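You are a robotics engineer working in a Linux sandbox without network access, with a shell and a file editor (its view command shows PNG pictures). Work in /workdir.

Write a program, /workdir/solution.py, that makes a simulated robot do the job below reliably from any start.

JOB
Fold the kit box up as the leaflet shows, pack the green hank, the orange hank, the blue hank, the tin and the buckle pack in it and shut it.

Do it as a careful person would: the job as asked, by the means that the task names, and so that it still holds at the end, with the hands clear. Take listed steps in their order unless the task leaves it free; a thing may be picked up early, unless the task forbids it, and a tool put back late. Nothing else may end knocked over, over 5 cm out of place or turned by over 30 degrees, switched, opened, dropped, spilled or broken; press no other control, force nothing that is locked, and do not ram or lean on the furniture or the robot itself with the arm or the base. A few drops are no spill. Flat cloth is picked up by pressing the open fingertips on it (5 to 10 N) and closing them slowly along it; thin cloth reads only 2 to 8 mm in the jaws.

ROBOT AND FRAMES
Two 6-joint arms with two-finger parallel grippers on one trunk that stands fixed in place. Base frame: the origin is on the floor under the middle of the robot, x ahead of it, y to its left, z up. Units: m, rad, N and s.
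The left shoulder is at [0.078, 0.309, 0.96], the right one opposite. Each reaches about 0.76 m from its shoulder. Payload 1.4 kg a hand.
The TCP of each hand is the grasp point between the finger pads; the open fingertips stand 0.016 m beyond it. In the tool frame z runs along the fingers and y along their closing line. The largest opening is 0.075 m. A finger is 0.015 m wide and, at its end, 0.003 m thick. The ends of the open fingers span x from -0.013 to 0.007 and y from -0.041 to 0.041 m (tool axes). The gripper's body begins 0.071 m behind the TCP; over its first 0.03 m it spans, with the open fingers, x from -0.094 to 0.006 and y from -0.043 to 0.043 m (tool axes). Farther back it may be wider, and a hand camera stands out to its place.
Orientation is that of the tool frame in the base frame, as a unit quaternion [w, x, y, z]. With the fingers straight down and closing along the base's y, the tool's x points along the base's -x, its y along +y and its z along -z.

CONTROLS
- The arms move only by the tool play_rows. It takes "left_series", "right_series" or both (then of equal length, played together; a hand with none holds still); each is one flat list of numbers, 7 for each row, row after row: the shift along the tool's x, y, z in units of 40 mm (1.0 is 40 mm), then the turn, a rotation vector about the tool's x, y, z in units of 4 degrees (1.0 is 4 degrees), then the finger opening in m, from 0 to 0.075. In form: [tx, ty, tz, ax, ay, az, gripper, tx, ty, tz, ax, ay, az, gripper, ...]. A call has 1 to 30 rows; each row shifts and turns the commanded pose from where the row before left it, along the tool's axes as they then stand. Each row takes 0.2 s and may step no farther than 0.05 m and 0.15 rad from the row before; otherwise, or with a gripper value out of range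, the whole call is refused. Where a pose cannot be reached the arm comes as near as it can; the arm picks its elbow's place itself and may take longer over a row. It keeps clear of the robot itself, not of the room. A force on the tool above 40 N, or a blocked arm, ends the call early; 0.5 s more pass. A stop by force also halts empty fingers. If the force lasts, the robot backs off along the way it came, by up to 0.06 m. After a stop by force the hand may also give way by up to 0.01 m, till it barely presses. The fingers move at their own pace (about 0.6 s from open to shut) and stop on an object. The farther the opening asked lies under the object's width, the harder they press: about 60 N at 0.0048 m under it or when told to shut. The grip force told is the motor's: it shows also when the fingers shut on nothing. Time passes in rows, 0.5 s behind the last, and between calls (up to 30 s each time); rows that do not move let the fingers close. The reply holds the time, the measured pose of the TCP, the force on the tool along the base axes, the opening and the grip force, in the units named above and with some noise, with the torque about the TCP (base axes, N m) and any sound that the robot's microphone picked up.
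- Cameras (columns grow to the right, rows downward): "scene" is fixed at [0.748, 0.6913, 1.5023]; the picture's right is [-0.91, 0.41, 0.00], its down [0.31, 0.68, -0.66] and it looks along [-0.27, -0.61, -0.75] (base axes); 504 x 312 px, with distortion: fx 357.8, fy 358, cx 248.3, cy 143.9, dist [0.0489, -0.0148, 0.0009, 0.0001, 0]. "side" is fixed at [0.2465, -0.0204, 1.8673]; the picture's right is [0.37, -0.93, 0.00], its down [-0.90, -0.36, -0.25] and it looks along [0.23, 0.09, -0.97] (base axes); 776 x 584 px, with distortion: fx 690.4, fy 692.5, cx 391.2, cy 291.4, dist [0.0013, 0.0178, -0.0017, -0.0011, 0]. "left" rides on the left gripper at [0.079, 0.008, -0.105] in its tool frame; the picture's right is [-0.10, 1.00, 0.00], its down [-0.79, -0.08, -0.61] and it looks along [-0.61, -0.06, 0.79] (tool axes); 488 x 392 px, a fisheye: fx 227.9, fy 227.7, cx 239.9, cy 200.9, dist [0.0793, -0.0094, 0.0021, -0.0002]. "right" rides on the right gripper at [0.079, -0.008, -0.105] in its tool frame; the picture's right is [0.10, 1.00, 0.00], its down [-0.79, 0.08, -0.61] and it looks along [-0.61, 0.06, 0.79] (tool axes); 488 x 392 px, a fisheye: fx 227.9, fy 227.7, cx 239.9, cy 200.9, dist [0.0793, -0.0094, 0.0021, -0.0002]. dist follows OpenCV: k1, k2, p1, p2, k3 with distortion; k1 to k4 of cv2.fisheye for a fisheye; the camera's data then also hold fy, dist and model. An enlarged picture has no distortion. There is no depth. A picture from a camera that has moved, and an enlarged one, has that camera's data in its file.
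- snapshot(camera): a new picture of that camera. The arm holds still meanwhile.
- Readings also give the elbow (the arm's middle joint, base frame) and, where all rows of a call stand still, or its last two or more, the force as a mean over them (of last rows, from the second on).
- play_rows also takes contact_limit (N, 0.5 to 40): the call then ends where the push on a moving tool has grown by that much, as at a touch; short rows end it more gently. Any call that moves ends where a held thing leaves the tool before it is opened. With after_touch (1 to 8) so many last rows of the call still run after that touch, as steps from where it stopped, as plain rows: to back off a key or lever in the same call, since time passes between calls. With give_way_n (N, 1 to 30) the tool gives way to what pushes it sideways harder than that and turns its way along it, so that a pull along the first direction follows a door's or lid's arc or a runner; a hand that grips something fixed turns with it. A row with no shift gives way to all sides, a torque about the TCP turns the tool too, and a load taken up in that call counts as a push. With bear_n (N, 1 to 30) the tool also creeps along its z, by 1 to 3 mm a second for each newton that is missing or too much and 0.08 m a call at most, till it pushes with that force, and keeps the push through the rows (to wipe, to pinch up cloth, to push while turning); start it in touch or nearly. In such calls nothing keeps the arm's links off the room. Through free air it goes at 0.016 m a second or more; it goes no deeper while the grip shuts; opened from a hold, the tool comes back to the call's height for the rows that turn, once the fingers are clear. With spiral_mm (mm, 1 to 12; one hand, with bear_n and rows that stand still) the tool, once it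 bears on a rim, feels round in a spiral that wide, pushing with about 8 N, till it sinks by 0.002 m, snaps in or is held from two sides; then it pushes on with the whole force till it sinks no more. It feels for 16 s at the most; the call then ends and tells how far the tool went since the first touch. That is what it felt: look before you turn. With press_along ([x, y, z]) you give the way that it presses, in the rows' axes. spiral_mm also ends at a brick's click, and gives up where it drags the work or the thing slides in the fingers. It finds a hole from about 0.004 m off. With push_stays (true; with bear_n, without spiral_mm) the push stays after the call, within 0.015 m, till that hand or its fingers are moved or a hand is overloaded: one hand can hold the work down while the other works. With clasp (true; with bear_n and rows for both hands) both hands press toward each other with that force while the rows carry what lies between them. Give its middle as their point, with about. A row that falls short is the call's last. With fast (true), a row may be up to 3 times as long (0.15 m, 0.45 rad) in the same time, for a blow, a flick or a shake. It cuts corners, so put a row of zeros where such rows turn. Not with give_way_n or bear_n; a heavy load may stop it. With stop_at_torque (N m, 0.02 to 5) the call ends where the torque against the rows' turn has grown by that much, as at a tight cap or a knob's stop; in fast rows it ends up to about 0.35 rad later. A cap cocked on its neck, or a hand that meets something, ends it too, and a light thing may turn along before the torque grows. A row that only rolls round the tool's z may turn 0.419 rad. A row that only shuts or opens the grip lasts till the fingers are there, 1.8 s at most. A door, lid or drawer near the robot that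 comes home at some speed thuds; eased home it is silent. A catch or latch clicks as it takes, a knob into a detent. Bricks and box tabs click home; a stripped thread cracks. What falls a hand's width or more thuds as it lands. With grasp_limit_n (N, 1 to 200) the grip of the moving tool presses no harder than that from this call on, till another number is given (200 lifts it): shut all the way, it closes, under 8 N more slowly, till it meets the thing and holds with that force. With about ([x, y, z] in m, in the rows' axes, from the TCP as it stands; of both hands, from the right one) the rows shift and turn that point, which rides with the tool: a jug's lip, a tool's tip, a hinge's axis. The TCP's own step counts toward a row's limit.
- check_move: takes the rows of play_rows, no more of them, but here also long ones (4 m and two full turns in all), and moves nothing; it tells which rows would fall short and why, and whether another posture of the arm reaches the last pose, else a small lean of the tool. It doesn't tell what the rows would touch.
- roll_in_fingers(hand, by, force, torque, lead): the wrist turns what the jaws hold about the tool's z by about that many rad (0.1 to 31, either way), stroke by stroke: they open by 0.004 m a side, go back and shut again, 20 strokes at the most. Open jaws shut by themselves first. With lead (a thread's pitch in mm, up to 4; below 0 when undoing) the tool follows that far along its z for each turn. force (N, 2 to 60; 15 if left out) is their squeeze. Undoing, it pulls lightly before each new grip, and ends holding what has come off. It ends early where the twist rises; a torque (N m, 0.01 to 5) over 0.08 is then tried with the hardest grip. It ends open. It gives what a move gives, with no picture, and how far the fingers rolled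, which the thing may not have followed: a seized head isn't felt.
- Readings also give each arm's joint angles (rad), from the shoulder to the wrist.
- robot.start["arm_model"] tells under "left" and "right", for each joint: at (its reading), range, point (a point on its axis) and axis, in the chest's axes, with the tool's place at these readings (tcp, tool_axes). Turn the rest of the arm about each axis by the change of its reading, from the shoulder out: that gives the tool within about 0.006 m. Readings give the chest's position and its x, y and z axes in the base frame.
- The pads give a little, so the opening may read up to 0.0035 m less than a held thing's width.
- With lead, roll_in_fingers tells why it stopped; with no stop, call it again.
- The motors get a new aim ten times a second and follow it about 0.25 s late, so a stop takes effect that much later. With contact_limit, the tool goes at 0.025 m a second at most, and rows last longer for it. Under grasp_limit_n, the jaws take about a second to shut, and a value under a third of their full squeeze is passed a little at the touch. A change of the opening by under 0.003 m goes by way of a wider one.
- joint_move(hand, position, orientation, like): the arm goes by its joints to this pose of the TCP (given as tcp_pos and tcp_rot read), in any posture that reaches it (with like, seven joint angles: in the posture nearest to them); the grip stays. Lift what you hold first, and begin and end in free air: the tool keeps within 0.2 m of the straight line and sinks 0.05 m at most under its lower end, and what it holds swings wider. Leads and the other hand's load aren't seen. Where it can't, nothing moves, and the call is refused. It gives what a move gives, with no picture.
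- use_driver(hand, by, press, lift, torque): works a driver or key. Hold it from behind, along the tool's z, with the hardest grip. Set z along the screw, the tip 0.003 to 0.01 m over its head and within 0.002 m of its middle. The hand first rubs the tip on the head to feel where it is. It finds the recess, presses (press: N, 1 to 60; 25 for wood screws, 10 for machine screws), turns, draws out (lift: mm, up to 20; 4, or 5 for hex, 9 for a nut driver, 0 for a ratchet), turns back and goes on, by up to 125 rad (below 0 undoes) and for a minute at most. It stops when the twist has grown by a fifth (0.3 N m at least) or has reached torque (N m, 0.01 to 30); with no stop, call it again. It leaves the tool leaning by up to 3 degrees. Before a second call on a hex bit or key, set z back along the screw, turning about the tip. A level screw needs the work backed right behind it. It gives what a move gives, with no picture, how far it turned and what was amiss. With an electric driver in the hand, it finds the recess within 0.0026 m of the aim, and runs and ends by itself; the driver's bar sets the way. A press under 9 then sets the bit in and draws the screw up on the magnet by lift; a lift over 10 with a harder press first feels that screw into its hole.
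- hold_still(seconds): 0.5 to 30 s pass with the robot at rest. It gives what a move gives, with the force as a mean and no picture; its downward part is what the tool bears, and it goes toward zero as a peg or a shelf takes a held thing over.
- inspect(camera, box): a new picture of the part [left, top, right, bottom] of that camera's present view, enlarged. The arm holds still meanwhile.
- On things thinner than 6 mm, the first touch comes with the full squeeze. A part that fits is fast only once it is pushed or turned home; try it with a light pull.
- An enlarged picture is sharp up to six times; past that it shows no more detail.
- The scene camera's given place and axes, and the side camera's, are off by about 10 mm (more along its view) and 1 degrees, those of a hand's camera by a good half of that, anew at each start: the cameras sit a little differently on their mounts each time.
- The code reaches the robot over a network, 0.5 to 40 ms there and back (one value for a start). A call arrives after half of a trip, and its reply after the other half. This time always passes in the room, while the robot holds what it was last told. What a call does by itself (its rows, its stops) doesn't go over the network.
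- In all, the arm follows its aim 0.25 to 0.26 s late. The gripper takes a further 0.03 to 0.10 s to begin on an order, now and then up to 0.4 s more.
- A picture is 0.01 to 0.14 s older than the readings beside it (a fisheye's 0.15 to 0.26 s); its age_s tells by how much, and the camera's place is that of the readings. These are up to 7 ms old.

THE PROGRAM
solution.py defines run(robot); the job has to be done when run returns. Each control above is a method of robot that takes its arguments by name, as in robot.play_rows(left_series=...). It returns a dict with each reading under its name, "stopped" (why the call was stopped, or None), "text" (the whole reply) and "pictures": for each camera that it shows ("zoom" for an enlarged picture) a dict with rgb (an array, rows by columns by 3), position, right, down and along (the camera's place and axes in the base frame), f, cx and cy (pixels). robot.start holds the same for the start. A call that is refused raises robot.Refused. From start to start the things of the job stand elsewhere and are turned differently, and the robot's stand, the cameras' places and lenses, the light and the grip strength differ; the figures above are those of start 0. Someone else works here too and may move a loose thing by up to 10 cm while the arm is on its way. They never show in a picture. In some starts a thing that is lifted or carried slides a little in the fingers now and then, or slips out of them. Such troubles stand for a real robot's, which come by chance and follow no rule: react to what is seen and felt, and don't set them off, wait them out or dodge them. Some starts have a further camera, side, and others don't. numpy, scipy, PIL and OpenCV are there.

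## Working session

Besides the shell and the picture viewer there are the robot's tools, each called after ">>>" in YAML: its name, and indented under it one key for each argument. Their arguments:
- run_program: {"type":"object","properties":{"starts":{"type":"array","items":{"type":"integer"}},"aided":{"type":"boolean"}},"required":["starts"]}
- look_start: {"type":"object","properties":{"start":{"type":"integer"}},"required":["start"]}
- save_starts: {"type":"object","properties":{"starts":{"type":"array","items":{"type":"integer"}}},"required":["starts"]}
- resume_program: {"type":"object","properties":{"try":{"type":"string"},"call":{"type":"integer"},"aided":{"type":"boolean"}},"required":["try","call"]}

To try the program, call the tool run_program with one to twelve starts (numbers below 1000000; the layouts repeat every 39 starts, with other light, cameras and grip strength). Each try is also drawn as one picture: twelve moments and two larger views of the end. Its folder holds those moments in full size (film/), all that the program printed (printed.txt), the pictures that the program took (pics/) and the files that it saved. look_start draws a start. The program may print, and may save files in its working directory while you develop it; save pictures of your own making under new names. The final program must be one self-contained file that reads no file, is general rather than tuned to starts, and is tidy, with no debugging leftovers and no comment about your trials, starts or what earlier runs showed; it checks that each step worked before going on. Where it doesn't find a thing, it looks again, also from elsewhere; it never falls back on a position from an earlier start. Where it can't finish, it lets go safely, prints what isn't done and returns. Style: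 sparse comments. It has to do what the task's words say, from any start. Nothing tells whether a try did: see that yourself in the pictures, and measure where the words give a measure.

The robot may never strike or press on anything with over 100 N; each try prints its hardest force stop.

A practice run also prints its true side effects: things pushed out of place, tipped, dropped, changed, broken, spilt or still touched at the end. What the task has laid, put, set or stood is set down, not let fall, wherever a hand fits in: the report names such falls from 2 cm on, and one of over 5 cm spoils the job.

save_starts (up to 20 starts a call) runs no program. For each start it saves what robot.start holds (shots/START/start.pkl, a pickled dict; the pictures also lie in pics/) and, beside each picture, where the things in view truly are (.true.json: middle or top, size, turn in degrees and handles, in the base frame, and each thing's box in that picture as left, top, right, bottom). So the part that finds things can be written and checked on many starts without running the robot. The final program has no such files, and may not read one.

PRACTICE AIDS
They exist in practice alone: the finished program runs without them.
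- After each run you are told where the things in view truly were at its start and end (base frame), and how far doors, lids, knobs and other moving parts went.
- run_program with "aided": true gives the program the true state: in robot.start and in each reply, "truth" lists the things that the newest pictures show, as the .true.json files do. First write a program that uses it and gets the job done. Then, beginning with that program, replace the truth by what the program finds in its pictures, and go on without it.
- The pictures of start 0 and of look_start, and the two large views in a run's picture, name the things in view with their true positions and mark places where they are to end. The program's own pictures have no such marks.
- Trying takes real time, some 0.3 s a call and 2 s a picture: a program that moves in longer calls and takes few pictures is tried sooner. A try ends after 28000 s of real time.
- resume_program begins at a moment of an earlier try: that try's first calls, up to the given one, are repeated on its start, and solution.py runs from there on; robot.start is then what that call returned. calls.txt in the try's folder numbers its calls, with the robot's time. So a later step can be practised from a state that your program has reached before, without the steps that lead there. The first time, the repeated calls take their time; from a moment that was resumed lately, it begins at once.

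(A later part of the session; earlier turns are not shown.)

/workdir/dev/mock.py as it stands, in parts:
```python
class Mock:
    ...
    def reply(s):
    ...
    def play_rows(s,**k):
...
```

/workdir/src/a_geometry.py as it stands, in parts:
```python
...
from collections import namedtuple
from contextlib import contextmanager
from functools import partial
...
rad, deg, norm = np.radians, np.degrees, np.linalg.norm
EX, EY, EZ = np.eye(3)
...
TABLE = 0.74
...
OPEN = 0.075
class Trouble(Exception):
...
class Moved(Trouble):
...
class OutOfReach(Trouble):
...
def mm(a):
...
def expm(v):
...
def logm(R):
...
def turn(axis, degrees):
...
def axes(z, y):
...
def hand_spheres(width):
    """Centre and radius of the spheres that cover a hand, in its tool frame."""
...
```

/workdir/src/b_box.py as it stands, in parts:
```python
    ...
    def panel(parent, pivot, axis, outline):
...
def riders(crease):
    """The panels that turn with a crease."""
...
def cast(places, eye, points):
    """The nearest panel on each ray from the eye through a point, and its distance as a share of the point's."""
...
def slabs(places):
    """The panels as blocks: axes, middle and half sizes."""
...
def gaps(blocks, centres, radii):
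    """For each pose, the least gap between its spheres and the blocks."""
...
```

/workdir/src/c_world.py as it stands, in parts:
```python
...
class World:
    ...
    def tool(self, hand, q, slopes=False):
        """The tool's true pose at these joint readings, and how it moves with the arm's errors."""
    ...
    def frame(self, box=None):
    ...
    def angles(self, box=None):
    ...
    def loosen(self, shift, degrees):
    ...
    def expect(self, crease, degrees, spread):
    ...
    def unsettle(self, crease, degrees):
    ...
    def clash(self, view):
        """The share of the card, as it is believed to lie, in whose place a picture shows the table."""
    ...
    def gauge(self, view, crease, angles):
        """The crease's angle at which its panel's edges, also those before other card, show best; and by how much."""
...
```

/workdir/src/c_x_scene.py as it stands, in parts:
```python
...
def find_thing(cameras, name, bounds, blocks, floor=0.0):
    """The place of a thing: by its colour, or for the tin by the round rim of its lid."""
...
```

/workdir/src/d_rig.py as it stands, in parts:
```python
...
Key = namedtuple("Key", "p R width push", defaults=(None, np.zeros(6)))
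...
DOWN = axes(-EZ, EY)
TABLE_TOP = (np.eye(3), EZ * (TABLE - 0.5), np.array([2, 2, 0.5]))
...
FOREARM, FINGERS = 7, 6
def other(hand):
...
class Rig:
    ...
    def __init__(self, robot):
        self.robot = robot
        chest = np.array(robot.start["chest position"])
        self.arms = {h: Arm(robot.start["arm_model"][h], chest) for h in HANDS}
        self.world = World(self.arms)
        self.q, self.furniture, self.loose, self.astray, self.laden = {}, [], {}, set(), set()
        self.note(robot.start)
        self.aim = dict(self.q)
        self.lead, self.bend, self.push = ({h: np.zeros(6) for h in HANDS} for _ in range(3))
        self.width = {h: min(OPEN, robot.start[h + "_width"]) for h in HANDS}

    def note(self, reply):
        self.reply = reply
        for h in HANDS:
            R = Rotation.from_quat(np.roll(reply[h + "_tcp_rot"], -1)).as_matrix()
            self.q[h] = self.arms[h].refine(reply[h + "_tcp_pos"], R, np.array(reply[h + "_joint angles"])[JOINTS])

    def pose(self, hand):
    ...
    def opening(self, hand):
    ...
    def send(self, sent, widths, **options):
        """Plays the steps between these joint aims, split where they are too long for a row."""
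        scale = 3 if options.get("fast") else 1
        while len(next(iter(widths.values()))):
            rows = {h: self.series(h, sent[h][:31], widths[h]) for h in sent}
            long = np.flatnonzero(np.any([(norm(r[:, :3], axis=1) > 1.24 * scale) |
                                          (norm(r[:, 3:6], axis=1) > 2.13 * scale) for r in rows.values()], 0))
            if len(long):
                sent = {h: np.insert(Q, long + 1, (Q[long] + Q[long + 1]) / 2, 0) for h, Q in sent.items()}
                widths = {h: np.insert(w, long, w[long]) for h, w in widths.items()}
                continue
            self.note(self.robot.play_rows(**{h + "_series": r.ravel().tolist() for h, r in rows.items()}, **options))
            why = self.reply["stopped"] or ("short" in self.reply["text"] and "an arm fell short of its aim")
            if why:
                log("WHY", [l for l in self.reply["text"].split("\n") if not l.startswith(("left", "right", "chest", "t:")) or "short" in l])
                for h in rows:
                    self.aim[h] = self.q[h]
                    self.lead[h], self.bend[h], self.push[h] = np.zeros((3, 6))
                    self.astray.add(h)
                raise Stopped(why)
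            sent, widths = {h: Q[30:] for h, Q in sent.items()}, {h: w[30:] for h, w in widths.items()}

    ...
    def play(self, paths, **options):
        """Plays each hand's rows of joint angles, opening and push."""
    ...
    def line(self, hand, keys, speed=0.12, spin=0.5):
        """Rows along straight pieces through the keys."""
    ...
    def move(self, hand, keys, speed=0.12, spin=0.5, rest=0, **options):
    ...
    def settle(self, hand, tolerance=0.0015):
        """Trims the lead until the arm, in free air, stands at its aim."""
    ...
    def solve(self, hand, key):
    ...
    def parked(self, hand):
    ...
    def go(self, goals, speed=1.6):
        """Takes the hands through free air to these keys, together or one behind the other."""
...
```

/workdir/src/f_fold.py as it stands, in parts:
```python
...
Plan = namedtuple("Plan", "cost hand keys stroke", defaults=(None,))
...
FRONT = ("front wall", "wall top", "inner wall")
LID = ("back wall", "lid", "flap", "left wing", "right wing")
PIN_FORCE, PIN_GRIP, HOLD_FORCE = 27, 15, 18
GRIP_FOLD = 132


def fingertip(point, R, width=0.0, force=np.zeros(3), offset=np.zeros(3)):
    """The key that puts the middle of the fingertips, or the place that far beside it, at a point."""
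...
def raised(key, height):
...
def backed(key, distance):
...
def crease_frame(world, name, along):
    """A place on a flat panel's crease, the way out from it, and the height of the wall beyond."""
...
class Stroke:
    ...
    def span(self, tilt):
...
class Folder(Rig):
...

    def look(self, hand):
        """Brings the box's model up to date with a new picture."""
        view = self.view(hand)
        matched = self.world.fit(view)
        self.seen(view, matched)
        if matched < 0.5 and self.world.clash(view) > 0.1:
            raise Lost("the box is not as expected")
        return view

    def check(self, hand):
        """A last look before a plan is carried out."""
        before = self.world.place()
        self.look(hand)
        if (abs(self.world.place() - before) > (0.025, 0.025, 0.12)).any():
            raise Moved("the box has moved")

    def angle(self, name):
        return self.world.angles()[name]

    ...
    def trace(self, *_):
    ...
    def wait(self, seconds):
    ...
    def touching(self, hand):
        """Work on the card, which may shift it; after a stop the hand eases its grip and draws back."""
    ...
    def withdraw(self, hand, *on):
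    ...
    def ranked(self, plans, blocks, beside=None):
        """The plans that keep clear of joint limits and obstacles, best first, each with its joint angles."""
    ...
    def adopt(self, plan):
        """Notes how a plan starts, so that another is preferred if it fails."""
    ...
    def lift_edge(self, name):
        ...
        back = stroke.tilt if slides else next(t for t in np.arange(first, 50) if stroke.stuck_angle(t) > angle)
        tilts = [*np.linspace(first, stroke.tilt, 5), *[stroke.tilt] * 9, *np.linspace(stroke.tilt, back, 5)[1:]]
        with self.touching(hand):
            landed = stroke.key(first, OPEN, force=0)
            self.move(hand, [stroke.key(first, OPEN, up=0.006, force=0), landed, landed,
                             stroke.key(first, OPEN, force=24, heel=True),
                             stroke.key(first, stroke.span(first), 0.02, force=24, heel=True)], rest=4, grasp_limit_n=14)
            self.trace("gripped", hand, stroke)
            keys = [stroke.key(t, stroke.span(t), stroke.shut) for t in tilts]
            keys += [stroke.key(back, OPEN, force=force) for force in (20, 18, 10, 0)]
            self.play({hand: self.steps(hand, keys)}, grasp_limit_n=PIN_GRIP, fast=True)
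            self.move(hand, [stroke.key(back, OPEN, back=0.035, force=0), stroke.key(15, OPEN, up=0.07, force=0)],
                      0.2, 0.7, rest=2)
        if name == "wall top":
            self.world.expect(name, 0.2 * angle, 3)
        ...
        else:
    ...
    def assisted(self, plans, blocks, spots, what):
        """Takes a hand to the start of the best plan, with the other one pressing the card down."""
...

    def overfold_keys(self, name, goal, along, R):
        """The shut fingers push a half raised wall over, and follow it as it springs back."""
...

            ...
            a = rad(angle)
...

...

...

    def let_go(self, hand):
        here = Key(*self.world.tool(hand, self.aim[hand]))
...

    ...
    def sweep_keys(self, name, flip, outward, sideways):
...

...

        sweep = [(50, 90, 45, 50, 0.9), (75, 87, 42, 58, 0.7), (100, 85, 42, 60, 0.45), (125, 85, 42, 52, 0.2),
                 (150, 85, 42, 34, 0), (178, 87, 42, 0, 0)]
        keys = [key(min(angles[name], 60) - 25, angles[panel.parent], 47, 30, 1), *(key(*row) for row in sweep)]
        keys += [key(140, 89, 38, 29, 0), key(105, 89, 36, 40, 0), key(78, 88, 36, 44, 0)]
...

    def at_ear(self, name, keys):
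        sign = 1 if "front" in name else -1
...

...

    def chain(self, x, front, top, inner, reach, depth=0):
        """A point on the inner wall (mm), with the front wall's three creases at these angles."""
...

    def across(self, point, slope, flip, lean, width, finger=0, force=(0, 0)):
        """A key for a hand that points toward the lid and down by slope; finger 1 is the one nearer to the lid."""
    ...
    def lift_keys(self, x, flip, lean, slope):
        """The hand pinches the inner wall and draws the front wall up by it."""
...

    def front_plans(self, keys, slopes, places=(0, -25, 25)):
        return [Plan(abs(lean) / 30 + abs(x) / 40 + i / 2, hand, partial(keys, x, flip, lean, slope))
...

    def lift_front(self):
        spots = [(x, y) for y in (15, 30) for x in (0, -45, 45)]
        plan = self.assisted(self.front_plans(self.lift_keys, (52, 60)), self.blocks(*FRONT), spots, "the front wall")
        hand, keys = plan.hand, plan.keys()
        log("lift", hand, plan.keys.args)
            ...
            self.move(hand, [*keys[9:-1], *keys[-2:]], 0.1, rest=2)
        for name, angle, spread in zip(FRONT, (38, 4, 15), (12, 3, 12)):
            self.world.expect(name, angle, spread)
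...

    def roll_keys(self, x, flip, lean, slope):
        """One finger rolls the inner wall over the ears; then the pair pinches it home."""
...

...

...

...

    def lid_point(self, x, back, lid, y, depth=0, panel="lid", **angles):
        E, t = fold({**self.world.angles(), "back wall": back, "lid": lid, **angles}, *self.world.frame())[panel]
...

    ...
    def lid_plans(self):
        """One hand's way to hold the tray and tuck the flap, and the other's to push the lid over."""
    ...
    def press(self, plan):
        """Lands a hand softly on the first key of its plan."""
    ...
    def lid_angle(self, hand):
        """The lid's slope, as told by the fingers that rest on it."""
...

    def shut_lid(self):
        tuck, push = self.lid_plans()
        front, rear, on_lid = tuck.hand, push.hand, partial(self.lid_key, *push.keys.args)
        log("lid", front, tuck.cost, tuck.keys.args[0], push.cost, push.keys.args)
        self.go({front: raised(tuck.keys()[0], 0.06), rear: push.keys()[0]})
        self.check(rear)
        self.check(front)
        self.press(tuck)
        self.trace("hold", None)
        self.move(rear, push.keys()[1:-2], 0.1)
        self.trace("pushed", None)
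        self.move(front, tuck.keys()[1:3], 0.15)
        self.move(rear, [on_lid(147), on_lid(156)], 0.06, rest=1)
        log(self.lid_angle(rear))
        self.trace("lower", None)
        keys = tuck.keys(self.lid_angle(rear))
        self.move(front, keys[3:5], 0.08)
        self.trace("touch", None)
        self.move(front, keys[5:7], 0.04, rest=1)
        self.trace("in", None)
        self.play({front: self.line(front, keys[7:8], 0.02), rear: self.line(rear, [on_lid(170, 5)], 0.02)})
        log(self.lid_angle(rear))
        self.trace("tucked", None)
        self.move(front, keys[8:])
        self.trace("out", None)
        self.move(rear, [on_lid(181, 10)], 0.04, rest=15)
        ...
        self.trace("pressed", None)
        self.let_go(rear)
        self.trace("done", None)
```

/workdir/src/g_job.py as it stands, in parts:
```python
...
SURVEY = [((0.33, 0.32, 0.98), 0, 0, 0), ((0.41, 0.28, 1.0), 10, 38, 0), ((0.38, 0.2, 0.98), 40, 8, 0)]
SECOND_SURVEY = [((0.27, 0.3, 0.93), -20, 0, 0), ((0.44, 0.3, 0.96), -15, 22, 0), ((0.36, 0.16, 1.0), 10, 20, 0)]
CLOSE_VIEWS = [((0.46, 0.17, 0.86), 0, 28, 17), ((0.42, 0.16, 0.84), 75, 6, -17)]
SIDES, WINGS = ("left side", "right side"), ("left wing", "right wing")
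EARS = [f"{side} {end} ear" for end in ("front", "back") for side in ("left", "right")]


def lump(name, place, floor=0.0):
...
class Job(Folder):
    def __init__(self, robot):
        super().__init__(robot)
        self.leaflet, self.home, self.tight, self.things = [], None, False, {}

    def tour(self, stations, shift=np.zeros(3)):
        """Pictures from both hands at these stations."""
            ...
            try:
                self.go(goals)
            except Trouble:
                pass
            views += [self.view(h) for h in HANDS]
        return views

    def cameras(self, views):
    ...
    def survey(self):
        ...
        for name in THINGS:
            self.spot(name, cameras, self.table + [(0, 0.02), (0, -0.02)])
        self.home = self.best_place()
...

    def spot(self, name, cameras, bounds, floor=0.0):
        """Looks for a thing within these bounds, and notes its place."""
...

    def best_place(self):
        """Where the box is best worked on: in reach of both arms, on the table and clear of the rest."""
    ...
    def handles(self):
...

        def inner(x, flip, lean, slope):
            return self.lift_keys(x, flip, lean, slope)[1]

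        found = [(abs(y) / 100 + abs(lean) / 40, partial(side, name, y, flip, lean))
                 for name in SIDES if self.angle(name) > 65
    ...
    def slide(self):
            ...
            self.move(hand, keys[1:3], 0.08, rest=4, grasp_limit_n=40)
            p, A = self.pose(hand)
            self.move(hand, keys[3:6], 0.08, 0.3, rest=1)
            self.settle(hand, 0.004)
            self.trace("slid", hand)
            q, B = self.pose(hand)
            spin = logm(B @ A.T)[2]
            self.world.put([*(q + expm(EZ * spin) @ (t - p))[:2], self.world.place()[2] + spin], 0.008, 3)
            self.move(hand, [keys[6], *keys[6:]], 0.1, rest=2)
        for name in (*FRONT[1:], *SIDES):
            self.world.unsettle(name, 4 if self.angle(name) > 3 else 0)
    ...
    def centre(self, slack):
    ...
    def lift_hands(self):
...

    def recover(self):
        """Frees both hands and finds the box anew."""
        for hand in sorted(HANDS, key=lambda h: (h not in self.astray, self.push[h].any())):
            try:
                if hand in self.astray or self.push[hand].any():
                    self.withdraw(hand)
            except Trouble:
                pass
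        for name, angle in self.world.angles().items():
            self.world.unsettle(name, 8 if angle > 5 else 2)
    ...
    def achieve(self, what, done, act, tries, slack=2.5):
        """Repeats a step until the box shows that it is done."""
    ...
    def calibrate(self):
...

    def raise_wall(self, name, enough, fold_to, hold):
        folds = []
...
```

```bash
cd /workdir; python3 - <<'EOF'
s=open('src/f_fold.py').read()
def cut(s,a,b,new):
    i=s.index(a); j=s.index(b,i); return s[:i]+new+s[j:]
def rep(s,a,b):
    assert s.count(a)==1,(a,s.count(a)); return s.replace(a,b)
s=rep(s,"PIN_FORCE, PIN_GRIP, HOLD_FORCE = 27, 15, 18","PIN_FORCE, PIN_GRIP, HOLD_FORCE = 25, 15, 18")
s=rep(s,'''LID = ("back wall", "lid", "flap", "left wing", "right wing")
''','''LID = ("back wall", "lid", "flap", "left wing", "right wing")
SIDES, WINGS = ("left side", "right side"), ("left wing", "right wing")
EARS = [f"{side} {end} ear" for end in ("front", "back") for side in ("left", "right")]
HEEL = mm([-94, 0, -87])
''')
s=rep(s,'''            keys = [stroke.key(t, stroke.span(t), stroke.shut) for t in tilts]
''','''            keys = [stroke.key(t, stroke.span(t), stroke.shut, force=PIN_FORCE - 4 * (i > 13)) for i, t in enumerate(tilts)]
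''')
s=rep(s,'''    def angle(self, name):
''','''    def measure(self, hand, name, low, high):
        """Looks for a crease's angle anywhere in this range, if need be again from higher up."""
        for again in (False, True):
            if again:
                self.move(hand, [raised(Key(*self.world.tool(hand, self.aim[hand])), 0.035)], rest=2)
            view = self.view(hand)
            self.world.fit(view)
            angle, lead = self.world.gauge(view, name, np.arange(low, high, 3))
            log("gauge", name, angle, round(lead))
            if lead > 10:
                if abs(angle - self.angle(name)) > 5:
                    self.world.expect(name, angle, 3)
                break
        self.look(hand, view)

    def angle(self, name):
''')
s=rep(s,'''    def look(self, hand):
        """Brings the box's model up to date with a new picture."""
        view = self.view(hand)
''','''    def look(self, hand, view=None):
        """Brings the box's model up to date with a new picture."""
        view = view or self.view(hand)
''')
s=rep(s,'''        self.look(hand)
        if (abs(self.world.place() - before) > (0.025, 0.025, 0.12)).any():
            raise Moved("the box has moved")
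''','''        view = self.look(hand)
        if (abs(self.world.place() - before) > (0.025, 0.025, 0.12)).any():
            raise Moved("the box has moved")
        return view
''')
s=cut(s,"    def overfold_keys(","    def let_go(",'''    def overfold_keys(self, name, goal, along, R, extra=0):
        """The shut fingers push a half raised wall over, and follow it as it springs back."""
        crease, out, height = crease_frame(self.world, name, along)
        start = self.angle(name)

        def key(angle, gap=0.0, radial=0.0, tangential=0.0):
            a = rad(angle)
            up, on = out * np.cos(a) + EZ * np.sin(a), EZ * np.cos(a) - out * np.sin(a)
            lap = min(0.017, height * np.sin(rad(min(start, 90))) - 0.003)
            beside = height * up + R[:, 2] * lap + out * (0.008 + gap)
            over = (height - lap + 0.002) * up - on * (0.004 + gap)
            share = np.clip((angle - 80) / 40, 0, 1)
            point = crease + EZ * CARD / 2 + beside * (1 - share) + over * share
            return fingertip(point, R, 0.0, on * tangential - up * radial)

        first = key(start, 0.012)
        radial = (9, 5, 0, -1) if name in SIDES else (9, 5, 0, 0)
        keys = [key(a, 0, np.interp(a, (15, 45, 90, 130), radial), np.interp(a, (15, 45, 120, 160), (2, 4, 5.5, 10)))
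                for a in np.interp(range(8), (0, 3, 7), (start, max(start, 80), goal))]
        keys[-1] = key(goal, 0, -extra / 8, norm(keys[-1].push[:3]) + extra) if extra else keys[-1]
        back = np.linspace(goal, max(0.56 * goal - 3, start) - 18, 4)
        last = key(back[3], 0.006)
        return [raised(first, 0.04), first, *keys, key(back[1]), key(back[2]), last, raised(last, 0.05)]

    def wall_angle(self, hand, name):
        """A wall's angle, as told by the fingertips that press on it."""
        crease, out, _ = crease_frame(self.world, name, 0)
        tip = self.tip(hand) - crease - EZ * CARD / 2
        return deg(np.arctan2(tip[2], tip @ out))

    def overfold(self, name, goal, hold, firmly=False):
        """Gives the angle that was felt; firmly, the push grows until the goal is felt."""
        s, start = np.sign(PANELS[name].pivot[0]), self.angle(name)
        spots = [(-20 * s, 45), (-20 * s, -45), (-55 * s, 0), (0, 115)] if name in SIDES else \\
            [(-20 * s, 160), (-55 * s, 200), (-20 * s, 250), (40, 160), (-40, 160)]
        plans = [Plan(lean / 25 + 0.2 * abs(along), hand, partial(self.overfold_keys, name, goal, along, R))
                 for hand in HANDS for lean, R in STANCES for along in (0, -1, 1)]
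        plan = self.assisted(plans, self.blocks(*riders(name)), spots, f"the {name}")
        hand, keys, felt = plan.hand, plan.keys(), goal
        log("overfold", name, goal, hand, round(plan.cost, 2), plan.keys.args[2])
        with self.touching(hand):
            self.move(hand, keys[1:-4], 0.08, rest=1 if firmly else hold)
            if firmly:
                for extra in np.arange(1.5, 14, 1.5):
                    if self.wall_angle(hand, name) > goal - 2.5:
                        break
                    self.move(hand, [plan.keys(extra)[-5]], rest=1)
                self.wait(hold / 5)
            felt = self.wall_angle(hand, name)
            self.trace("over %.0f" % felt, None)
            self.move(hand, keys[-4:], 0.1, rest=2)
        self.world.expect(name, max(0.58 * goal - 3, start), 15)
        for ear in riders(name)[1:] if firmly else ():
            self.world.expect(ear, -22, 15)
        self.look(hand)
        self.trace("after", hand)
        return felt

''')
s=rep(s,'''        sweep = [(50, 90, 45, 50, 0.9), (75, 87, 42, 58, 0.7), (100, 85, 42, 60, 0.45), (125, 85, 42, 52, 0.2),
                 (150, 85, 42, 34, 0), (178, 87, 42, 0, 0)]
        keys = [key(min(angles[name], 60) - 25, angles[panel.parent], 47, 30, 1), *(key(*row) for row in sweep)]''',
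'''        sweep = [(50, 90, 45, 60, 0.9), (75, 88, 42, 68, 0.7), (100, 86, 42, 68, 0.45), (125, 86, 42, 56, 0.2),
                 (150, 86, 42, 36, 0), (178, 88, 42, 0, 0)]
        keys = [key(min(angles[name], 60) - 25, angles[panel.parent], 47, 44, 1), *(key(*row) for row in sweep)]''')
s=cut(s,"    def at_ear(","    def chain(",'''    def at_ear(self, name, keys, fussy):
        sign = 1 if "front" in name else -1
        spots = [(0, y) for y in ((165, 110, 60) if sign > 0 else (-110, -60))]
        plans = [Plan(abs(sideways) / 20 + fussy * (sideways / 20) ** 2 + outward / 40, hand,
                      partial(keys, name, flip, outward, sideways))
                 for hand in HANDS for flip in (1, -1) for outward in (0, 18, 35)
                 for sideways in (0, -10, 10, -20, 20, -28, 28)]
        plan, before = self.assisted(plans, self.blocks(name, PANELS[name].parent), spots, f"the {name}"), self.angle(name)
        self.measure(plan.hand, name, -90, 116)
        log(name, plan.hand, plan.keys.args[1:])
        if abs(self.angle(name) - before) > 20:
            raise Moved(f"the {name} stands otherwise")
        return plan.hand, plan.keys()

    def ear_left(self, hand, name, expected):
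        side = PANELS[name].parent
        self.world.expect(name, expected, 10)
        self.world.unsettle(side, 4)
        self.measure(hand, name, -90, 116)
        self.trace("ear left", hand)

    def twist_ear(self, name):
        hand, keys = self.at_ear(name, self.twist_keys, 0)
        with self.touching(hand):
            self.move(hand, keys[1:5], 0.1, 0.7, rest=2, grasp_limit_n=15)
            self.trace("twist", hand)
            self.move(hand, keys[5:], 0.15, 0.7, rest=2)
        self.ear_left(hand, name, 34)

    def sweep_ear(self, name):
        (hand, keys), pinched = self.at_ear(name, self.sweep_keys, 1.5), False
        with self.touching(hand):
            self.move(hand, keys[1:-4], 0.1, rest=22, grasp_limit_n=15)
            pinched = 0.004 < self.opening(hand) < 0.022
            self.trace("ear", hand)
            self.move(hand, keys[-4:], 0.12, rest=2)
        self.ear_left(hand, name, 97 if pinched else 50)

''')
s=cut(s,"    def front_plans(","    def lift_front(",'''    def front_plans(self, keys, slopes, places):
        return [Plan(abs(lean) / 30 + j / 3 + i / 2, hand, partial(keys, x * flip, flip, lean, slope))
                for hand in HANDS for flip in (1, -1) for lean in (0, -15, 15, -28, 28) for j, x in enumerate(places)
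                for i, slope in enumerate(slopes)]

''')
s=rep(s,'''        plan = self.assisted(self.front_plans(self.lift_keys, (52, 60)), self.blocks(*FRONT), spots, "the front wall")
''','''        plans = self.front_plans(self.lift_keys, (52, 60), (0, -25, 25))
        plan = self.assisted(plans, self.blocks(*FRONT), spots, "the front wall")
''')
s=rep(s,"zip(FRONT, (38, 4, 15), (12, 3, 12))","zip(FRONT, (42, 5, 22), (12, 3, 12))")
s=cut(s,"    def roll_keys(","    def lid_point(",'''    def heel_key(self, x, flip, width, force=0, height=57):
        """The fingers straddle the front wall, and the hand's heel bears on its top."""
        B, R = self.world.frame()[0], self.across(np.zeros(3), 90, flip, 25 * flip, 0).R
        heel = R @ HEEL
        return fingertip(self.at(x + 1000 * heel @ B[:, 0], -78, height), R, width / 1000, -EZ * force, heel)

    def seat_keys(self, x, flip, *_):
        above = self.heel_key(x, flip, 34, height=62)
        return [raised(above, 0.06), above, self.heel_key(x, flip, 0, 28)]

    def roll_keys(self, x, flip, lean, slope):
        """One finger rolls the inner wall over the ears; then the pair pinches the double wall."""
        first, start = self.angle("front wall"), sum(map(self.angle, FRONT))

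        def key(front, total, slope, width, force=(0, 0), gap=0):
            bend = max(total - front, start - first)
            return self.across(self.chain(x, front, bend / 5, bend * 0.8, 33, -2 - gap), slope, flip, lean, width, 1, force)

        path = [(65, start + 25, slope, 50, (1.5, 0)), (86, 150, slope, 56, (2.5, -1)), (87, 170, slope, 56, (2.5, -2.5)),
                (88, 190, 62, 54, (1.5, -5)), (88, 220, 68, 44, (0.5, -8)), (88, 245, 78, 26, (0, -8))]
        keys = [key(first, start, slope, 44, gap=18), *(key(*row) for row in path)]
        pinch = self.across(self.at(x, -78, 24), 88, flip, lean, 0, 0, (0, -3))
        return [backed(keys[0], 0.04), *keys, pinch, self.seat_keys(x, flip)[-1]]

    def press_tabs(self, hand, x, flip):
        heel = partial(self.heel_key, x, flip)
        for grip, force in ((7, 28), (14, 32), (4, 32)):
            self.move(hand, [heel(0, 0, 61), *[heel(0, force)] * 5, heel(0, 23)], 0.06, 0.3, grasp_limit_n=grip)
            self.trace("press", hand)
            if self.clicked:
                break
        self.move(hand, [*[heel(18, 28)] * 6, heel(18, 20)])
        self.trace("home", hand)
        self.move(hand, self.seat_keys(x, flip)[1::-1], rest=2)

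    def roll_front(self):
        """Rolls the front wall in, or if it stands already, presses its tabs home."""
        standing = self.angle("front wall") > 80
        spots = [(x, y) for y in (25, 45, 65) for x in (0, -45, 45)]
        plans = self.front_plans(self.seat_keys if standing else self.roll_keys, (55, 65), (-55, -42, -66))
        plan = self.assisted(plans, self.blocks(*FRONT, *SIDES, *EARS), spots, "the front wall")
        hand, keys = plan.hand, plan.keys()
        log("roll", hand, plan.keys.args, round(plan.cost, 2))
        with self.touching(hand):
            if standing:
                self.move(hand, keys[1:2], 0.08)
            else:
                self.move(hand, keys[1:-3], 0.06, rest=1, grasp_limit_n=200)
                self.trace("roll", hand)
                if self.pose(hand)[0][2] > keys[-4].p[2] + 0.009:
                    self.move(hand, [keys[-4]._replace(push=keys[-4].push * 1.8)], rest=3)
                    self.trace("harder", hand)
                self.move(hand, keys[-3:-1], 0.06, rest=5)
                self.trace("pinch", hand)
            if standing or 0.005 < self.opening(hand) < 0.016 and self.pose(hand)[0][2] < keys[-2].p[2] + 0.015:
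                self.press_tabs(hand, *plan.keys.args[:2])
            else:
                self.withdraw(hand, self.solve(hand, self.seat_keys(*plan.keys.args)[0]))
        shut = {name: (89, 1.5) for name in (*FRONT, *SIDES, *EARS[:2])}
        sprung = {**dict(zip(FRONT, ((50, 10), (18, 8), (55, 15)))), **{name: (self.angle(name), 4) for name in SIDES}}
        self.decide(hand, [shut] if self.clicked else [shut, sprung])
        self.trace("rolled", hand)

    def decide(self, hand, outcomes):
        """Takes on the outcome, given as creases' angles and spreads, that a new picture bears out best."""
        world, view, results = self.world, self.view(hand), []
        start = world.x, world.P
        for outcome in outcomes:
            world.x, world.P = start[0].copy(), start[1].copy()
            for name, (angle, spread) in outcome.items():
                world.expect(name, angle, spread)
            results.append((world.fit(view) - 3 * world.clash(view), world.x, world.P))
        log("decide", [round(r[0], 2) for r in results])
        _, world.x, world.P = max(results, key=lambda result: result[0])
        self.look(hand, view)

''')
s=cut(s,"    def shut_lid(","        self.let_go(rear)\n",'''    def shut_lid(self):
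        tuck, push = self.lid_plans()
        front, rear, on_lid = self.adopt(tuck).hand, self.adopt(push).hand, partial(self.lid_key, *push.keys.args)
        log("lid", front, round(tuck.cost, 2), tuck.keys.args[0], round(push.cost, 2), push.keys.args[0])
        self.go({front: raised(tuck.keys()[0], 0.06), rear: push.keys()[0]})
        self.check(rear)
        self.check(front)
        with self.touching(rear):
            self.press(tuck)
            self.trace("hold", None)
            self.move(rear, push.keys()[1:-2], 0.1)
            self.trace("pushed", None)
            self.move(front, tuck.keys()[1:3], 0.15)
            self.move(rear, [on_lid(147), on_lid(156)], 0.06, rest=1)
            self.trace("lower %.0f" % self.lid_angle(rear), None)
            keys = tuck.keys(np.clip(self.lid_angle(rear), 148, 162))
            self.move(front, keys[3:5], 0.08)
            self.move(front, keys[5:7], 0.04, rest=1)
            self.trace("in", None)
            self.play({front: self.line(front, keys[7:8], 0.02), rear: self.line(rear, [on_lid(170, 5)], 0.02)})
            self.trace("tucked %.0f" % self.lid_angle(rear), None)
            self.move(front, keys[8:])
            self.move(rear, [on_lid(181, 10)], 0.04, rest=15)
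            self.trace("pressed %.0f" % self.lid_angle(rear), None)
''')
s=cut(s,"        self.let_go(rear)\n",'        self.trace("done", None)','''            self.let_go(rear)
        self.go({hand: self.parked(hand) for hand in HANDS})
        self.go({front: self.beside_front(front)})
        shut = {**{name: (89, 2) for name in LID}, "lid": (88, 6)}
        ajar = [{"back wall": (back, 12), "lid": (lid, 15), "flap": (60, 8)} for back, lid in ((50, 40), (80, 65))]
        self.decide(front, [shut, *ajar])
''')
s+='''
    def beside_front(self, hand):
        """A place from which a hand's camera sees the lid's slope."""
        return Key(self.at(0, -90, 170) + EX * 0.01, DOWN)
'''
open('src/f_fold.py','w').write(s)

s=open('src/d_rig.py').read()
s=rep(s,'''        self.note(robot.start)
''','''        self.clicked = False
        self.note(robot.start)
''')
s=rep(s,'''        self.reply = reply
''','''        self.reply = reply
        self.clicked |= any(line.startswith("heard") and "click" in line for line in reply.get("text", "").split("\\n"))
''')
s=rep(s,'''            self.note(self.robot.play_rows(**{h + "_series": r.ravel().tolist() for h, r in rows.items()}, **options))
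            why = self.reply["stopped"] or ("short" in self.reply["text"] and "an arm fell short of its aim")
''','''            try:
                self.note(self.robot.play_rows(**{h + "_series": r.ravel().tolist() for h, r in rows.items()}, **options))
                why = self.reply["stopped"] or ("short" in self.reply["text"] and "an arm fell short of its aim")
            except self.robot.Refused as refusal:
                why = str(refusal)
''')
open('src/d_rig.py','w').write(s)

s=open('src/g_job.py').read()
s=rep(s,'''SIDES, WINGS = ("left side", "right side"), ("left wing", "right wing")
EARS = [f"{side} {end} ear" for end in ("front", "back") for side in ("left", "right")]
''','''# Where the things go in the box (mm), their length along its y.
SLOTS = {"tin": [(62, -30)], "buckle pack": [(63, 28)], **{name: [(-66, 0), (-24, 0), (18, 0)] for name in THINGS if "hank" in name}}
''')
s=rep(s,"self.leaflet, self.home, self.tight, self.things = [], None, False, {}","self.leaflet, self.home, self.tight, self.things, self.packed = [], None, False, {}, {}")
s=rep(s,"self.spot(name, cameras, self.table + [(0, 0.02), (0, -0.02)])","self.spot(name, cameras)")
s=cut(s,"    def spot(","    def best_place(",'''    def floor(self, xy):
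        """The height of the card, if any, that a thing at this place lies on."""
        places = {name: place for name, place in self.world.places().items() if name in ("base", "back wall", "lid")}
        return max(0, 1 - cast(places, np.r_[xy, TABLE + 1], np.r_[xy, TABLE][None])[1][0])

    def spot(self, name, cameras, near=None, floors=(0,)):
        """Looks for a thing near a place or all over the table, and notes where it lies."""
        bounds = self.table + [(0, 0.02), (0, -0.02)] if near is None else near[:2] + np.array([[-0.15], [0.15]])
        hiding = self.leaflet + [block for other_name, block in self.loose.items() if name == "tin" != other_name]
        places = [(find_thing(cameras, name, bounds, hiding, floor), floor) for floor in floors]
        place = max((place._replace(score=place.score - 10 * max(0, abs(self.floor(place.xy) - floor) - 0.01))
                     for place, floor in places), key=lambda place: place.score)
        log("spot", name, round(float(place.score), 2), place.xy, place.yaw)
        if place.score < (0.58 if name == "tin" else 0.45):
            return False
        if name in self.things:
            place = place._replace(yaw=place.yaw + 180 * round((self.things[name].yaw - place.yaw) / 180))
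        self.things[name], self.loose[name] = place, lump(name, place, self.floor(place.xy))
        return True

''')
s=cut(s,"        def inner(x, flip, lean, slope):","        found = [(abs(y)",'''        def inner(x, flip, lean, slope):
            return self.lift_keys(x, flip, lean, slope)[1]._replace(width=np.interp(slope, (52, 64), (0.06, OPEN)))

''')
s=rep(s,'''            p, A = self.pose(hand)
            self.move(hand, keys[3:6], 0.08, 0.3, rest=1)
            self.settle(hand, 0.004)
            self.trace("slid", hand)
            q, B = self.pose(hand)
            spin = logm(B @ A.T)[2]
            self.world.put([*(q + expm(EZ * spin) @ (t - p))[:2], self.world.place()[2] + spin], 0.008, 3)
            self.move(hand, [keys[6], *keys[6:]], 0.1, rest=2)
''','''            if self.opening(hand) > 0.001:
                p, A = self.pose(hand)
                self.move(hand, keys[3:6], 0.08, 0.3, rest=1)
                self.settle(hand, 0.004)
                self.trace("slid", hand)
                q, B = self.pose(hand)
                spin = logm(B @ A.T)[2]
                self.world.put([*(q + expm(EZ * spin) @ (t - p))[:2], self.world.place()[2] + spin], 0.008, 3)
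                self.move(hand, [keys[6], *keys[6:]], 0.1, rest=2)
            else:
                self.shunned += self.chosen
                self.move(hand, [keys[1], keys[1], keys[0]], 0.1, rest=2)
''')
i=s.index("    def raise_wall(")
s=s[:i]+'''    def raise_wall(self, name, enough, goal):
        """Lifts a flat wall until it can be pushed, and folds it so far over that it springs back to its place."""
        folds = []

        def act():
            if self.angle(name) < 20:
                return self.lift_edge(name)
            last = folds[-1] + np.clip((enough + 3 - self.angle(name)) / 0.6, 3, 14) if folds else goal
            felt = self.overfold(name, min(last, 176), 25, name in SIDES)
            folds.append(max(felt, goal - 8) if name in SIDES else last)

        self.achieve(f"raise the {name}", lambda: self.angle(name) > enough - max(0, len(folds) - 1), act, 12, 1.7)
        self.trace("KEEP " + name, None)

    def fold_ear(self, name):
        self.achieve(f"fold the {name} in", lambda: self.angle(name) > 86,
                     lambda: (self.twist_ear if self.angle(name) < 18 else self.sweep_ear)(name), 8)
        self.trace("KEEP " + name, None)

    def bend_inner_wall(self):
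        self.calibrate()
        self.achieve("bend the inner wall", lambda: self.angle("wall top") + self.angle("inner wall") > 26,
                     partial(self.lift_edge, "wall top"), 9, np.inf)
        self.trace("KEEP bent", None)

    def raise_sides(self):
        for name in SIDES[::-1 if np.cos(self.home[2]) > 0 else 1]:
            self.raise_wall(name, 87, 152)

    def fold_ears(self):
        for name in EARS:
            self.fold_ear(name)

    def close_front(self):
        nudged = set()

        def act():
            # An ear of a side that leans out stands in the way of the inner wall.
            leaning = [name for name in SIDES if self.angle(name) < 86 and name not in nudged]
            if leaning:
                self.overfold(leaning[0], 100, 3)
                nudged.add(leaning[0])
            elif self.angle("front wall") < 24:
                self.lift_front()
                self.trace("KEEP lifted", None)
            else:
                self.roll_front()
                nudged.clear()

        self.clicked = False
        self.achieve("close the front wall", lambda: self.clicked and self.angle("front wall") > 80, act, 12)
        self.trace("KEEP tray", None)

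    def fold_lid(self):
        for name in WINGS:
            self.raise_wall(name, 89, 172)
        self.raise_wall("flap", 41, 100)
        self.achieve("raise the lid", lambda: self.angle("back wall") + self.angle("lid") > 13, self.raise_lid, 4, 1.7)
        self.trace("KEEP raised", None)

    def grip_key(self, name, point, yaw, flip, pitch, shift, skew=0, roll=0):
        """The open fingers down to the floor on both sides of a thing that lies at this point."""
        R = turn(EZ, yaw + skew) @ turn(EX, roll) @ turn(EY, pitch) @ axes(-EZ, flip * EY)
        width = min(OPEN, THINGS[name][1] + 0.026 + abs(skew) / 3000)
        return fingertip(point + turn(EZ, yaw) @ [shift, 0, 0.002 + width / 2 * abs(np.sin(rad(roll)))], R, width)

    def pick_keys(self, name, spin, *style):
        place = self.things[name]
        grip = self.grip_key(name, np.r_[place.xy, TABLE + self.floor(place.xy)], place.yaw + spin, *style)
        return [backed(grip, 0.075), grip, raised(grip, 0.06)]

    def put_keys(self, name, slot, spin, *style):
        grip = self.grip_key(name, self.at(*slot, 2), deg(self.world.place()[2]) + spin, *style)
        grip = grip._replace(width=THINGS[name][1] + 0.011)
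        return [raised(grip, 0.09), grip]

    def pack_plans(self, name):
        """The best way to pick a thing up that lets the same hand set it down in a free slot."""
        blocks = [*self.furniture, *slabs(self.world.places()), *(b for n, b in self.loose.items() if n != name)]
        tin, picks, best = name == "tin", [], (np.inf, None, None)
        for args in itertools.product(range(0, 180, 30) if tin else (0,), (1, -1), (0, -15, 15, -28, 28),
                                      (0, -0.018, 0.018) if "hank" in name else (0,),
                                      (0,) if tin else (0, -15, 15, -28, 28), (0, -14, 14)):
            keys, (pitch, shift, skew, roll) = partial(self.pick_keys, name, *args), args[2:]
            cost = abs(pitch) / 30 + abs(shift) / 0.02 + abs(skew) / 15 + abs(roll) / 10
            picks += [Plan(cost, hand, keys) for hand in HANDS]
        taken = [slot for other_name, slot in self.packed.items() if other_name != name]
        for pick, _ in itertools.islice(self.ranked(picks, [TABLE_TOP, *blocks]), 60):
            if pick.cost > best[0]:
                break
            grip = pick.keys()[1]
            fingers = hand_spheres(grip.width)[-FINGERS:]
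            crowding = max(0, 0.006 - gaps(blocks[len(self.furniture) + 1:], (grip.p + fingers[:, :3] @ grip.R.T)[None], fingers[:, 3])[0])
            puts = [Plan(i / 10 + abs(np.cos(rad(spin))) / 2, pick.hand, partial(self.put_keys, name, slot, spin, *pick.keys.args[2:5]))
                    for i, slot in enumerate(SLOTS[name]) if slot not in taken for spin in range(90, 450, 90 if tin else 180)]
            for put, _ in itertools.islice(self.ranked(puts, self.blocks("base", *SIDES, *EARS)), 1):
                best = min(best, (pick.cost + put.cost + crowding / 0.004, pick, put), key=lambda entry: entry[0])
        if best[1] is None:
            raise OutOfReach(f"no way to reach the {name}")
        return self.adopt(best[1]), best[2]

    def search(self, name):
        self.things.pop(name, None)
        self.loose.pop(name, None)
        views = []
        for stations in (SURVEY, SECOND_SURVEY):
            views += self.tour(stations)
            self.look(views[-1]["hand"], views[-1])
            if self.spot(name, self.cameras(views), None, (0, 0.025, 0.05)):
                return
        raise Trouble(f"the {name} was not found")

    def in_box(self, name):
        """A thing's place (mm) and turn in the box's frame, and whether it is clear of the walls, wings and flap."""
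        (R, t), (B, middle, half) = self.world.frame(), self.loose[name]
        at, B = R.T @ (middle - t) * 1000, R.T @ B
        reach = half[:2] if name == "tin" else abs(B[:2, :2]) @ half[:2]
        return at[:2], deg(np.arcsin(abs(B[0, 0]))), (abs(at[:2] - (0, 3)) + reach * 1000 < (92, 70)).all()

    def set_down(self, hand, name, key):
        held = key._replace(width=0.0)
        self.move(hand, [raised(held, 0.04)], 0.1, rest=1)
        self.settle(hand, 0.003)
        self.move(hand, [raised(held, 0.004), held._replace(push=np.r_[0, 0, -3.0, 0, 0, 0])], 0.06, rest=2)
        self.trace("down", hand)
        self.move(hand, [key, key, key, raised(key, 0.03), raised(key, 0.11)], 0.1, rest=2)
        self.laden.discard(hand)

    def fetch(self, name):
        """Takes a thing to its slot, and sees whether it lies there."""
        if name not in self.things:
            self.search(name)
        (pick, put), before = self.pack_plans(name), self.things[name]
        hand, slot = pick.hand, put.keys.args[1]
        log("pack", name, hand, round(pick.cost, 2), pick.keys.args[1:], round(put.cost, 2), put.keys.args[1:3])
        self.go({hand: pick.keys()[0], other(hand): self.parked(other(hand))})
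        if not self.spot(name, self.cameras([self.view(hand)]), before.xy, {0, round(self.floor(before.xy), 2)}):
            self.search(name)
        if name not in self.things or norm(self.things[name].xy - before.xy) > 0.02 or \\
                abs(self.things[name].yaw - before.yaw) > 20 or norm(self.pose(hand)[0] - pick.keys()[0].p) > 0.04:
            raise Moved(f"the {name} has moved")
        above, grip, lifted = pick.keys()
        self.move(hand, [above, backed(grip, 0.028)], rest=1)
        self.settle(hand, 0.003)
        self.move(hand, [grip, grip._replace(push=np.r_[0, 0, -1.5, 0, 0, 0])], 0.08, rest=1)
        if self.pose(hand)[0][2] < grip.p[2] + 0.009:
            self.move(hand, [grip._replace(width=0.0)], rest=5, grasp_limit_n=22)
        self.trace("grip", hand)
        if abs(self.opening(hand) - THINGS[name][1] + 0.002) > 0.008:
            self.shunned += self.chosen
            self.move(hand, [grip, grip, grip, above], rest=2)
            raise Moved(f"the {name} was missed")
        del self.loose[name]
        self.laden.add(hand)
        self.move(hand, [lifted._replace(width=0.0)], 0.1)
        try:
            self.go({hand: put.keys()[0]._replace(width=0.0)}, 1)
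            self.check(hand)
        except Stopped:
            raise
        except Trouble:
            self.go({hand: lifted._replace(width=0.0)}, 1)
            self.set_down(hand, name, grip)
            raise
        self.trace("carried", hand)
        self.set_down(hand, name, put.keys()[1])
        self.world.loosen(0.004, 1.5)
        if not self.spot(name, self.cameras([self.look(hand)]), self.at(0, 0, 0), (CARD,)):
            self.search(name)
        at, askew, clear = self.in_box(name)
        log("in box", at, round(askew), clear)
        self.trace("KEEP " + name, None)
        if clear and norm((at - slot) / (1, 1.5)) < 18 and (askew < 25 or name == "tin"):
            self.packed[name] = slot
            del self.loose[name]

    def pack(self):
        self.lift_hands()
        self.shunned, tries = [], dict.fromkeys(SLOTS, 0)
        while len(self.packed) < len(THINGS):
            name = min((name for name in SLOTS if name not in self.packed), key=lambda name: tries[name] // 2)
            if tries[name] > 2 and name in self.loose and self.in_box(name)[2]:
                self.packed[name] = self.loose.pop(name) and None
                continue
            if tries[name] == 8:
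                raise Trouble(f"could not pack the {name}")
            self.chosen, tries[name] = [], tries[name] + 1
            try:
                self.centre(3)
                self.fetch(name)
            except (Moved, OutOfReach) as why:
                log("TROUBLE", why)
            except Trouble as why:
                log("TROUBLE", why)
                self.things.pop(name, None)
                self.laden.clear()
                self.recover()
        self.trace("KEEP packed", None)

    def shut(self):
        self.achieve("shut the lid", lambda: self.angle("back wall") + self.angle("lid") > 171, self.shut_lid, 5, 1.7)


def run(robot):
    job = Job(robot)
    steps = [("find the box", job.survey), ("bend the inner wall", job.bend_inner_wall),
             ("raise the sides", job.raise_sides), ("fold the ears in", job.fold_ears),
             ("close the front wall", job.close_front), ("fold the wings and the flap", job.fold_lid),
             ("pack the things", job.pack), ("shut the lid", job.shut)]
    for i, (_, step) in enumerate(steps):
        try:
            step()
        except Trouble as why:
            print(f"Not done: {', '.join(what for what, _ in steps[i:])} ({why}).")
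            break
    else:
        print("The box is folded, packed and shut.")
    job.leave()
'''
s=rep(s,'''    def recover(self):
        """Frees both hands and finds the box anew."""
        for hand in sorted(HANDS, key=lambda h: (h not in self.astray, self.push[h].any())):
            try:
                if hand in self.astray or self.push[hand].any():
                    self.withdraw(hand)
            except Trouble:
                pass
''','''    def free_hands(self):
        for hand in sorted(HANDS, key=lambda h: (h not in self.astray, self.push[h].any())):
            with suppress(Trouble):
                if hand in self.astray or self.push[hand].any():
                    self.withdraw(hand)

    def leave(self):
        self.free_hands()
        with suppress(Trouble):
            self.go({hand: self.parked(hand) for hand in HANDS})

    def recover(self):
        """Frees both hands and finds the box anew."""
        self.free_hands()
''')
s=rep(s,'''            try:
                self.go(goals)
            except Trouble:
                pass
''','''            with suppress(Trouble):
                self.go(goals)
''')
open('src/g_job.py','w').write(s)
s=open('src/a_geometry.py').read()
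s=rep(s,"from contextlib import contextmanager","from contextlib import contextmanager, suppress")
open('src/a_geometry.py','w').write(s)
EOF
cat dev/fake.py /tmp/d1.py dev/mock.py
```

```text
# dry run of the whole job on a layout, with perfect perception
import sys,os
exec(open('/workdir/dev/top.py').read()); exec(open('/workdir/dev/mock.py').read())
os.makedirs('/tmp/dry',exist_ok=True); os.chdir('/tmp/dry')
World.fit=lambda *a,**k:1; World.see_fingertips=lambda *a:None; show=lambda *a,**k:None; keep=lambda *a:None
SC=pickle.load(open('/workdir/dev/scenes.pkl','rb')) if os.path.exists('/workdir/dev/scenes.pkl') else {}
class Fake(Dev):
    def seen(s,*a): pass
    def trace(s,tag,h,*a):
        if a and isinstance(a[0],Stroke): k=a[0]; log('  stroke',h,k.name,'flip',k.flip,'lean',k.lean,'tilt',k.tilt,'along',k.along)
        if tag.startswith('KEEP'): log(tag,'%.0f'%s.reply['t'])
    def locate_box(s,*a):
        if s.home is None: b=s.T['kit box']; s.world.put([*b['centre'][:2],rad(b['yaw'])],0,0)
        return True
def fake(n):
    global find_table,find_leaflet,find_thing
    m=Mock(n); g=Fake(Count(m,0)); m.g=g; g.T=T=truth_of(n)
    find_table=lambda *a:SC[n][0]; find_leaflet=lambda *a:Place(*SC[n][1])
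    find_thing=lambda c,k,*a:Place(1,np.array(T[k]['centre'][:2]),T[k]['yaw'])
    return g
import sys
exec(open('/workdir/dev/fake.py').read())
for n in map(int,sys.argv[1:]):
    LOG=open('/tmp/dry/%d.log'%n,'w')
    t=time.time(); g=fake(n); res='ok'
    try: g.survey(); g.fold_tray()
    except Trouble as e: res='FAILED '+str(e)
    LOG.close(); L=open('/tmp/dry/%d.log'%n).read()
    print(n,res,'home',g.home*[1e3,1e3,57.3],'t %.0f'%g.reply['t'],'cpu %.0f'%(time.time()-t),'limit',L.count('LIMIT'),sorted(set(l[8:] for l in L.split('\n') if l.startswith('TROUBLE'))),flush=True)
class Mock:
    class Refused(Exception): pass
    def __init__(s,n):
        s.start=pickle.load(open(f'/workdir/shots/{n}/start.pkl','rb')); s.t=0; s.n=0
        s.arms={h:Arm(s.start['arm_model'][h],np.array(s.start['chest position'])) for h in HANDS}
        s.q={h:np.array(s.start[h+'_joint angles'])[JOINTS] for h in HANDS}; s.w={h:OPEN for h in HANDS}; s.pose={}; s.g=None; s.wid=None
        for h in HANDS:
            s.pose[h]=np.array(s.start[h+'_tcp_pos']),Rotation.from_quat(np.roll(s.start[h+'_tcp_rot'],-1)).as_matrix()
    def reply(s):
        r={'t':s.t,'stopped':None,'text':''}
        for h in HANDS:
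            q=s.g.aim[h] if s.g else s.q[h]; p,R=s.arms[h].fk(q)
            r.update({h+'_tcp_pos':p,h+'_tcp_rot':np.roll(Rotation.from_matrix(R).as_quat(),1),h+'_joint angles':np.insert(q,2,0),h+'_width':s.wid(h) if s.wid else s.w[h],h+'_grip_force':0,h+'_contact_force':[0,0,0]})
        return r
    def play_rows(s,**k):
        s.n+=1
        for h in HANDS:
            if h+'_series' not in k: continue
            rows=np.reshape(k[h+'_series'],(-1,7)); assert len(rows)<=30; f=3 if k.get('fast') else 1
            for r in rows:
                assert norm(r[:3])*.04<=.05*f and norm(r[3:6])*rad(4)<=.15*f and 0<=r[6]<=.075,r
                p,R=s.pose[h]; s.pose[h]=p+R@r[:3]*.04,R@expm(r[3:6]*rad(4)); s.w[h]=r[6]
                q,room=s.arms[h].ik(*s.pose[h]); s.q[h]=q[0]; L=s.arms[h].limits
                if (q<L[:,0]-.01).any() or (q>L[:,1]+.01).any(): print('LIMIT',h,q)
        s.t+=.5+.2*len(rows); return s.reply()
    def hold_still(s,seconds): s.t+=seconds; return s.reply()
    def snapshot(s,camera):
        c=dict(s.start['pictures'][camera]); c['rgb']=c['rgb']*0; return {**s.reply(),'pictures':{camera:c}}
    def check_move(s,**k): return {'text':'every row is in reach'}
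    def joint_move(s,hand,position,orientation,like=None):
        s.pose[hand]=np.array(position),Rotation.from_quat(np.roll(orientation,-1)).as_matrix(); s.t+=1; return s.reply()
```

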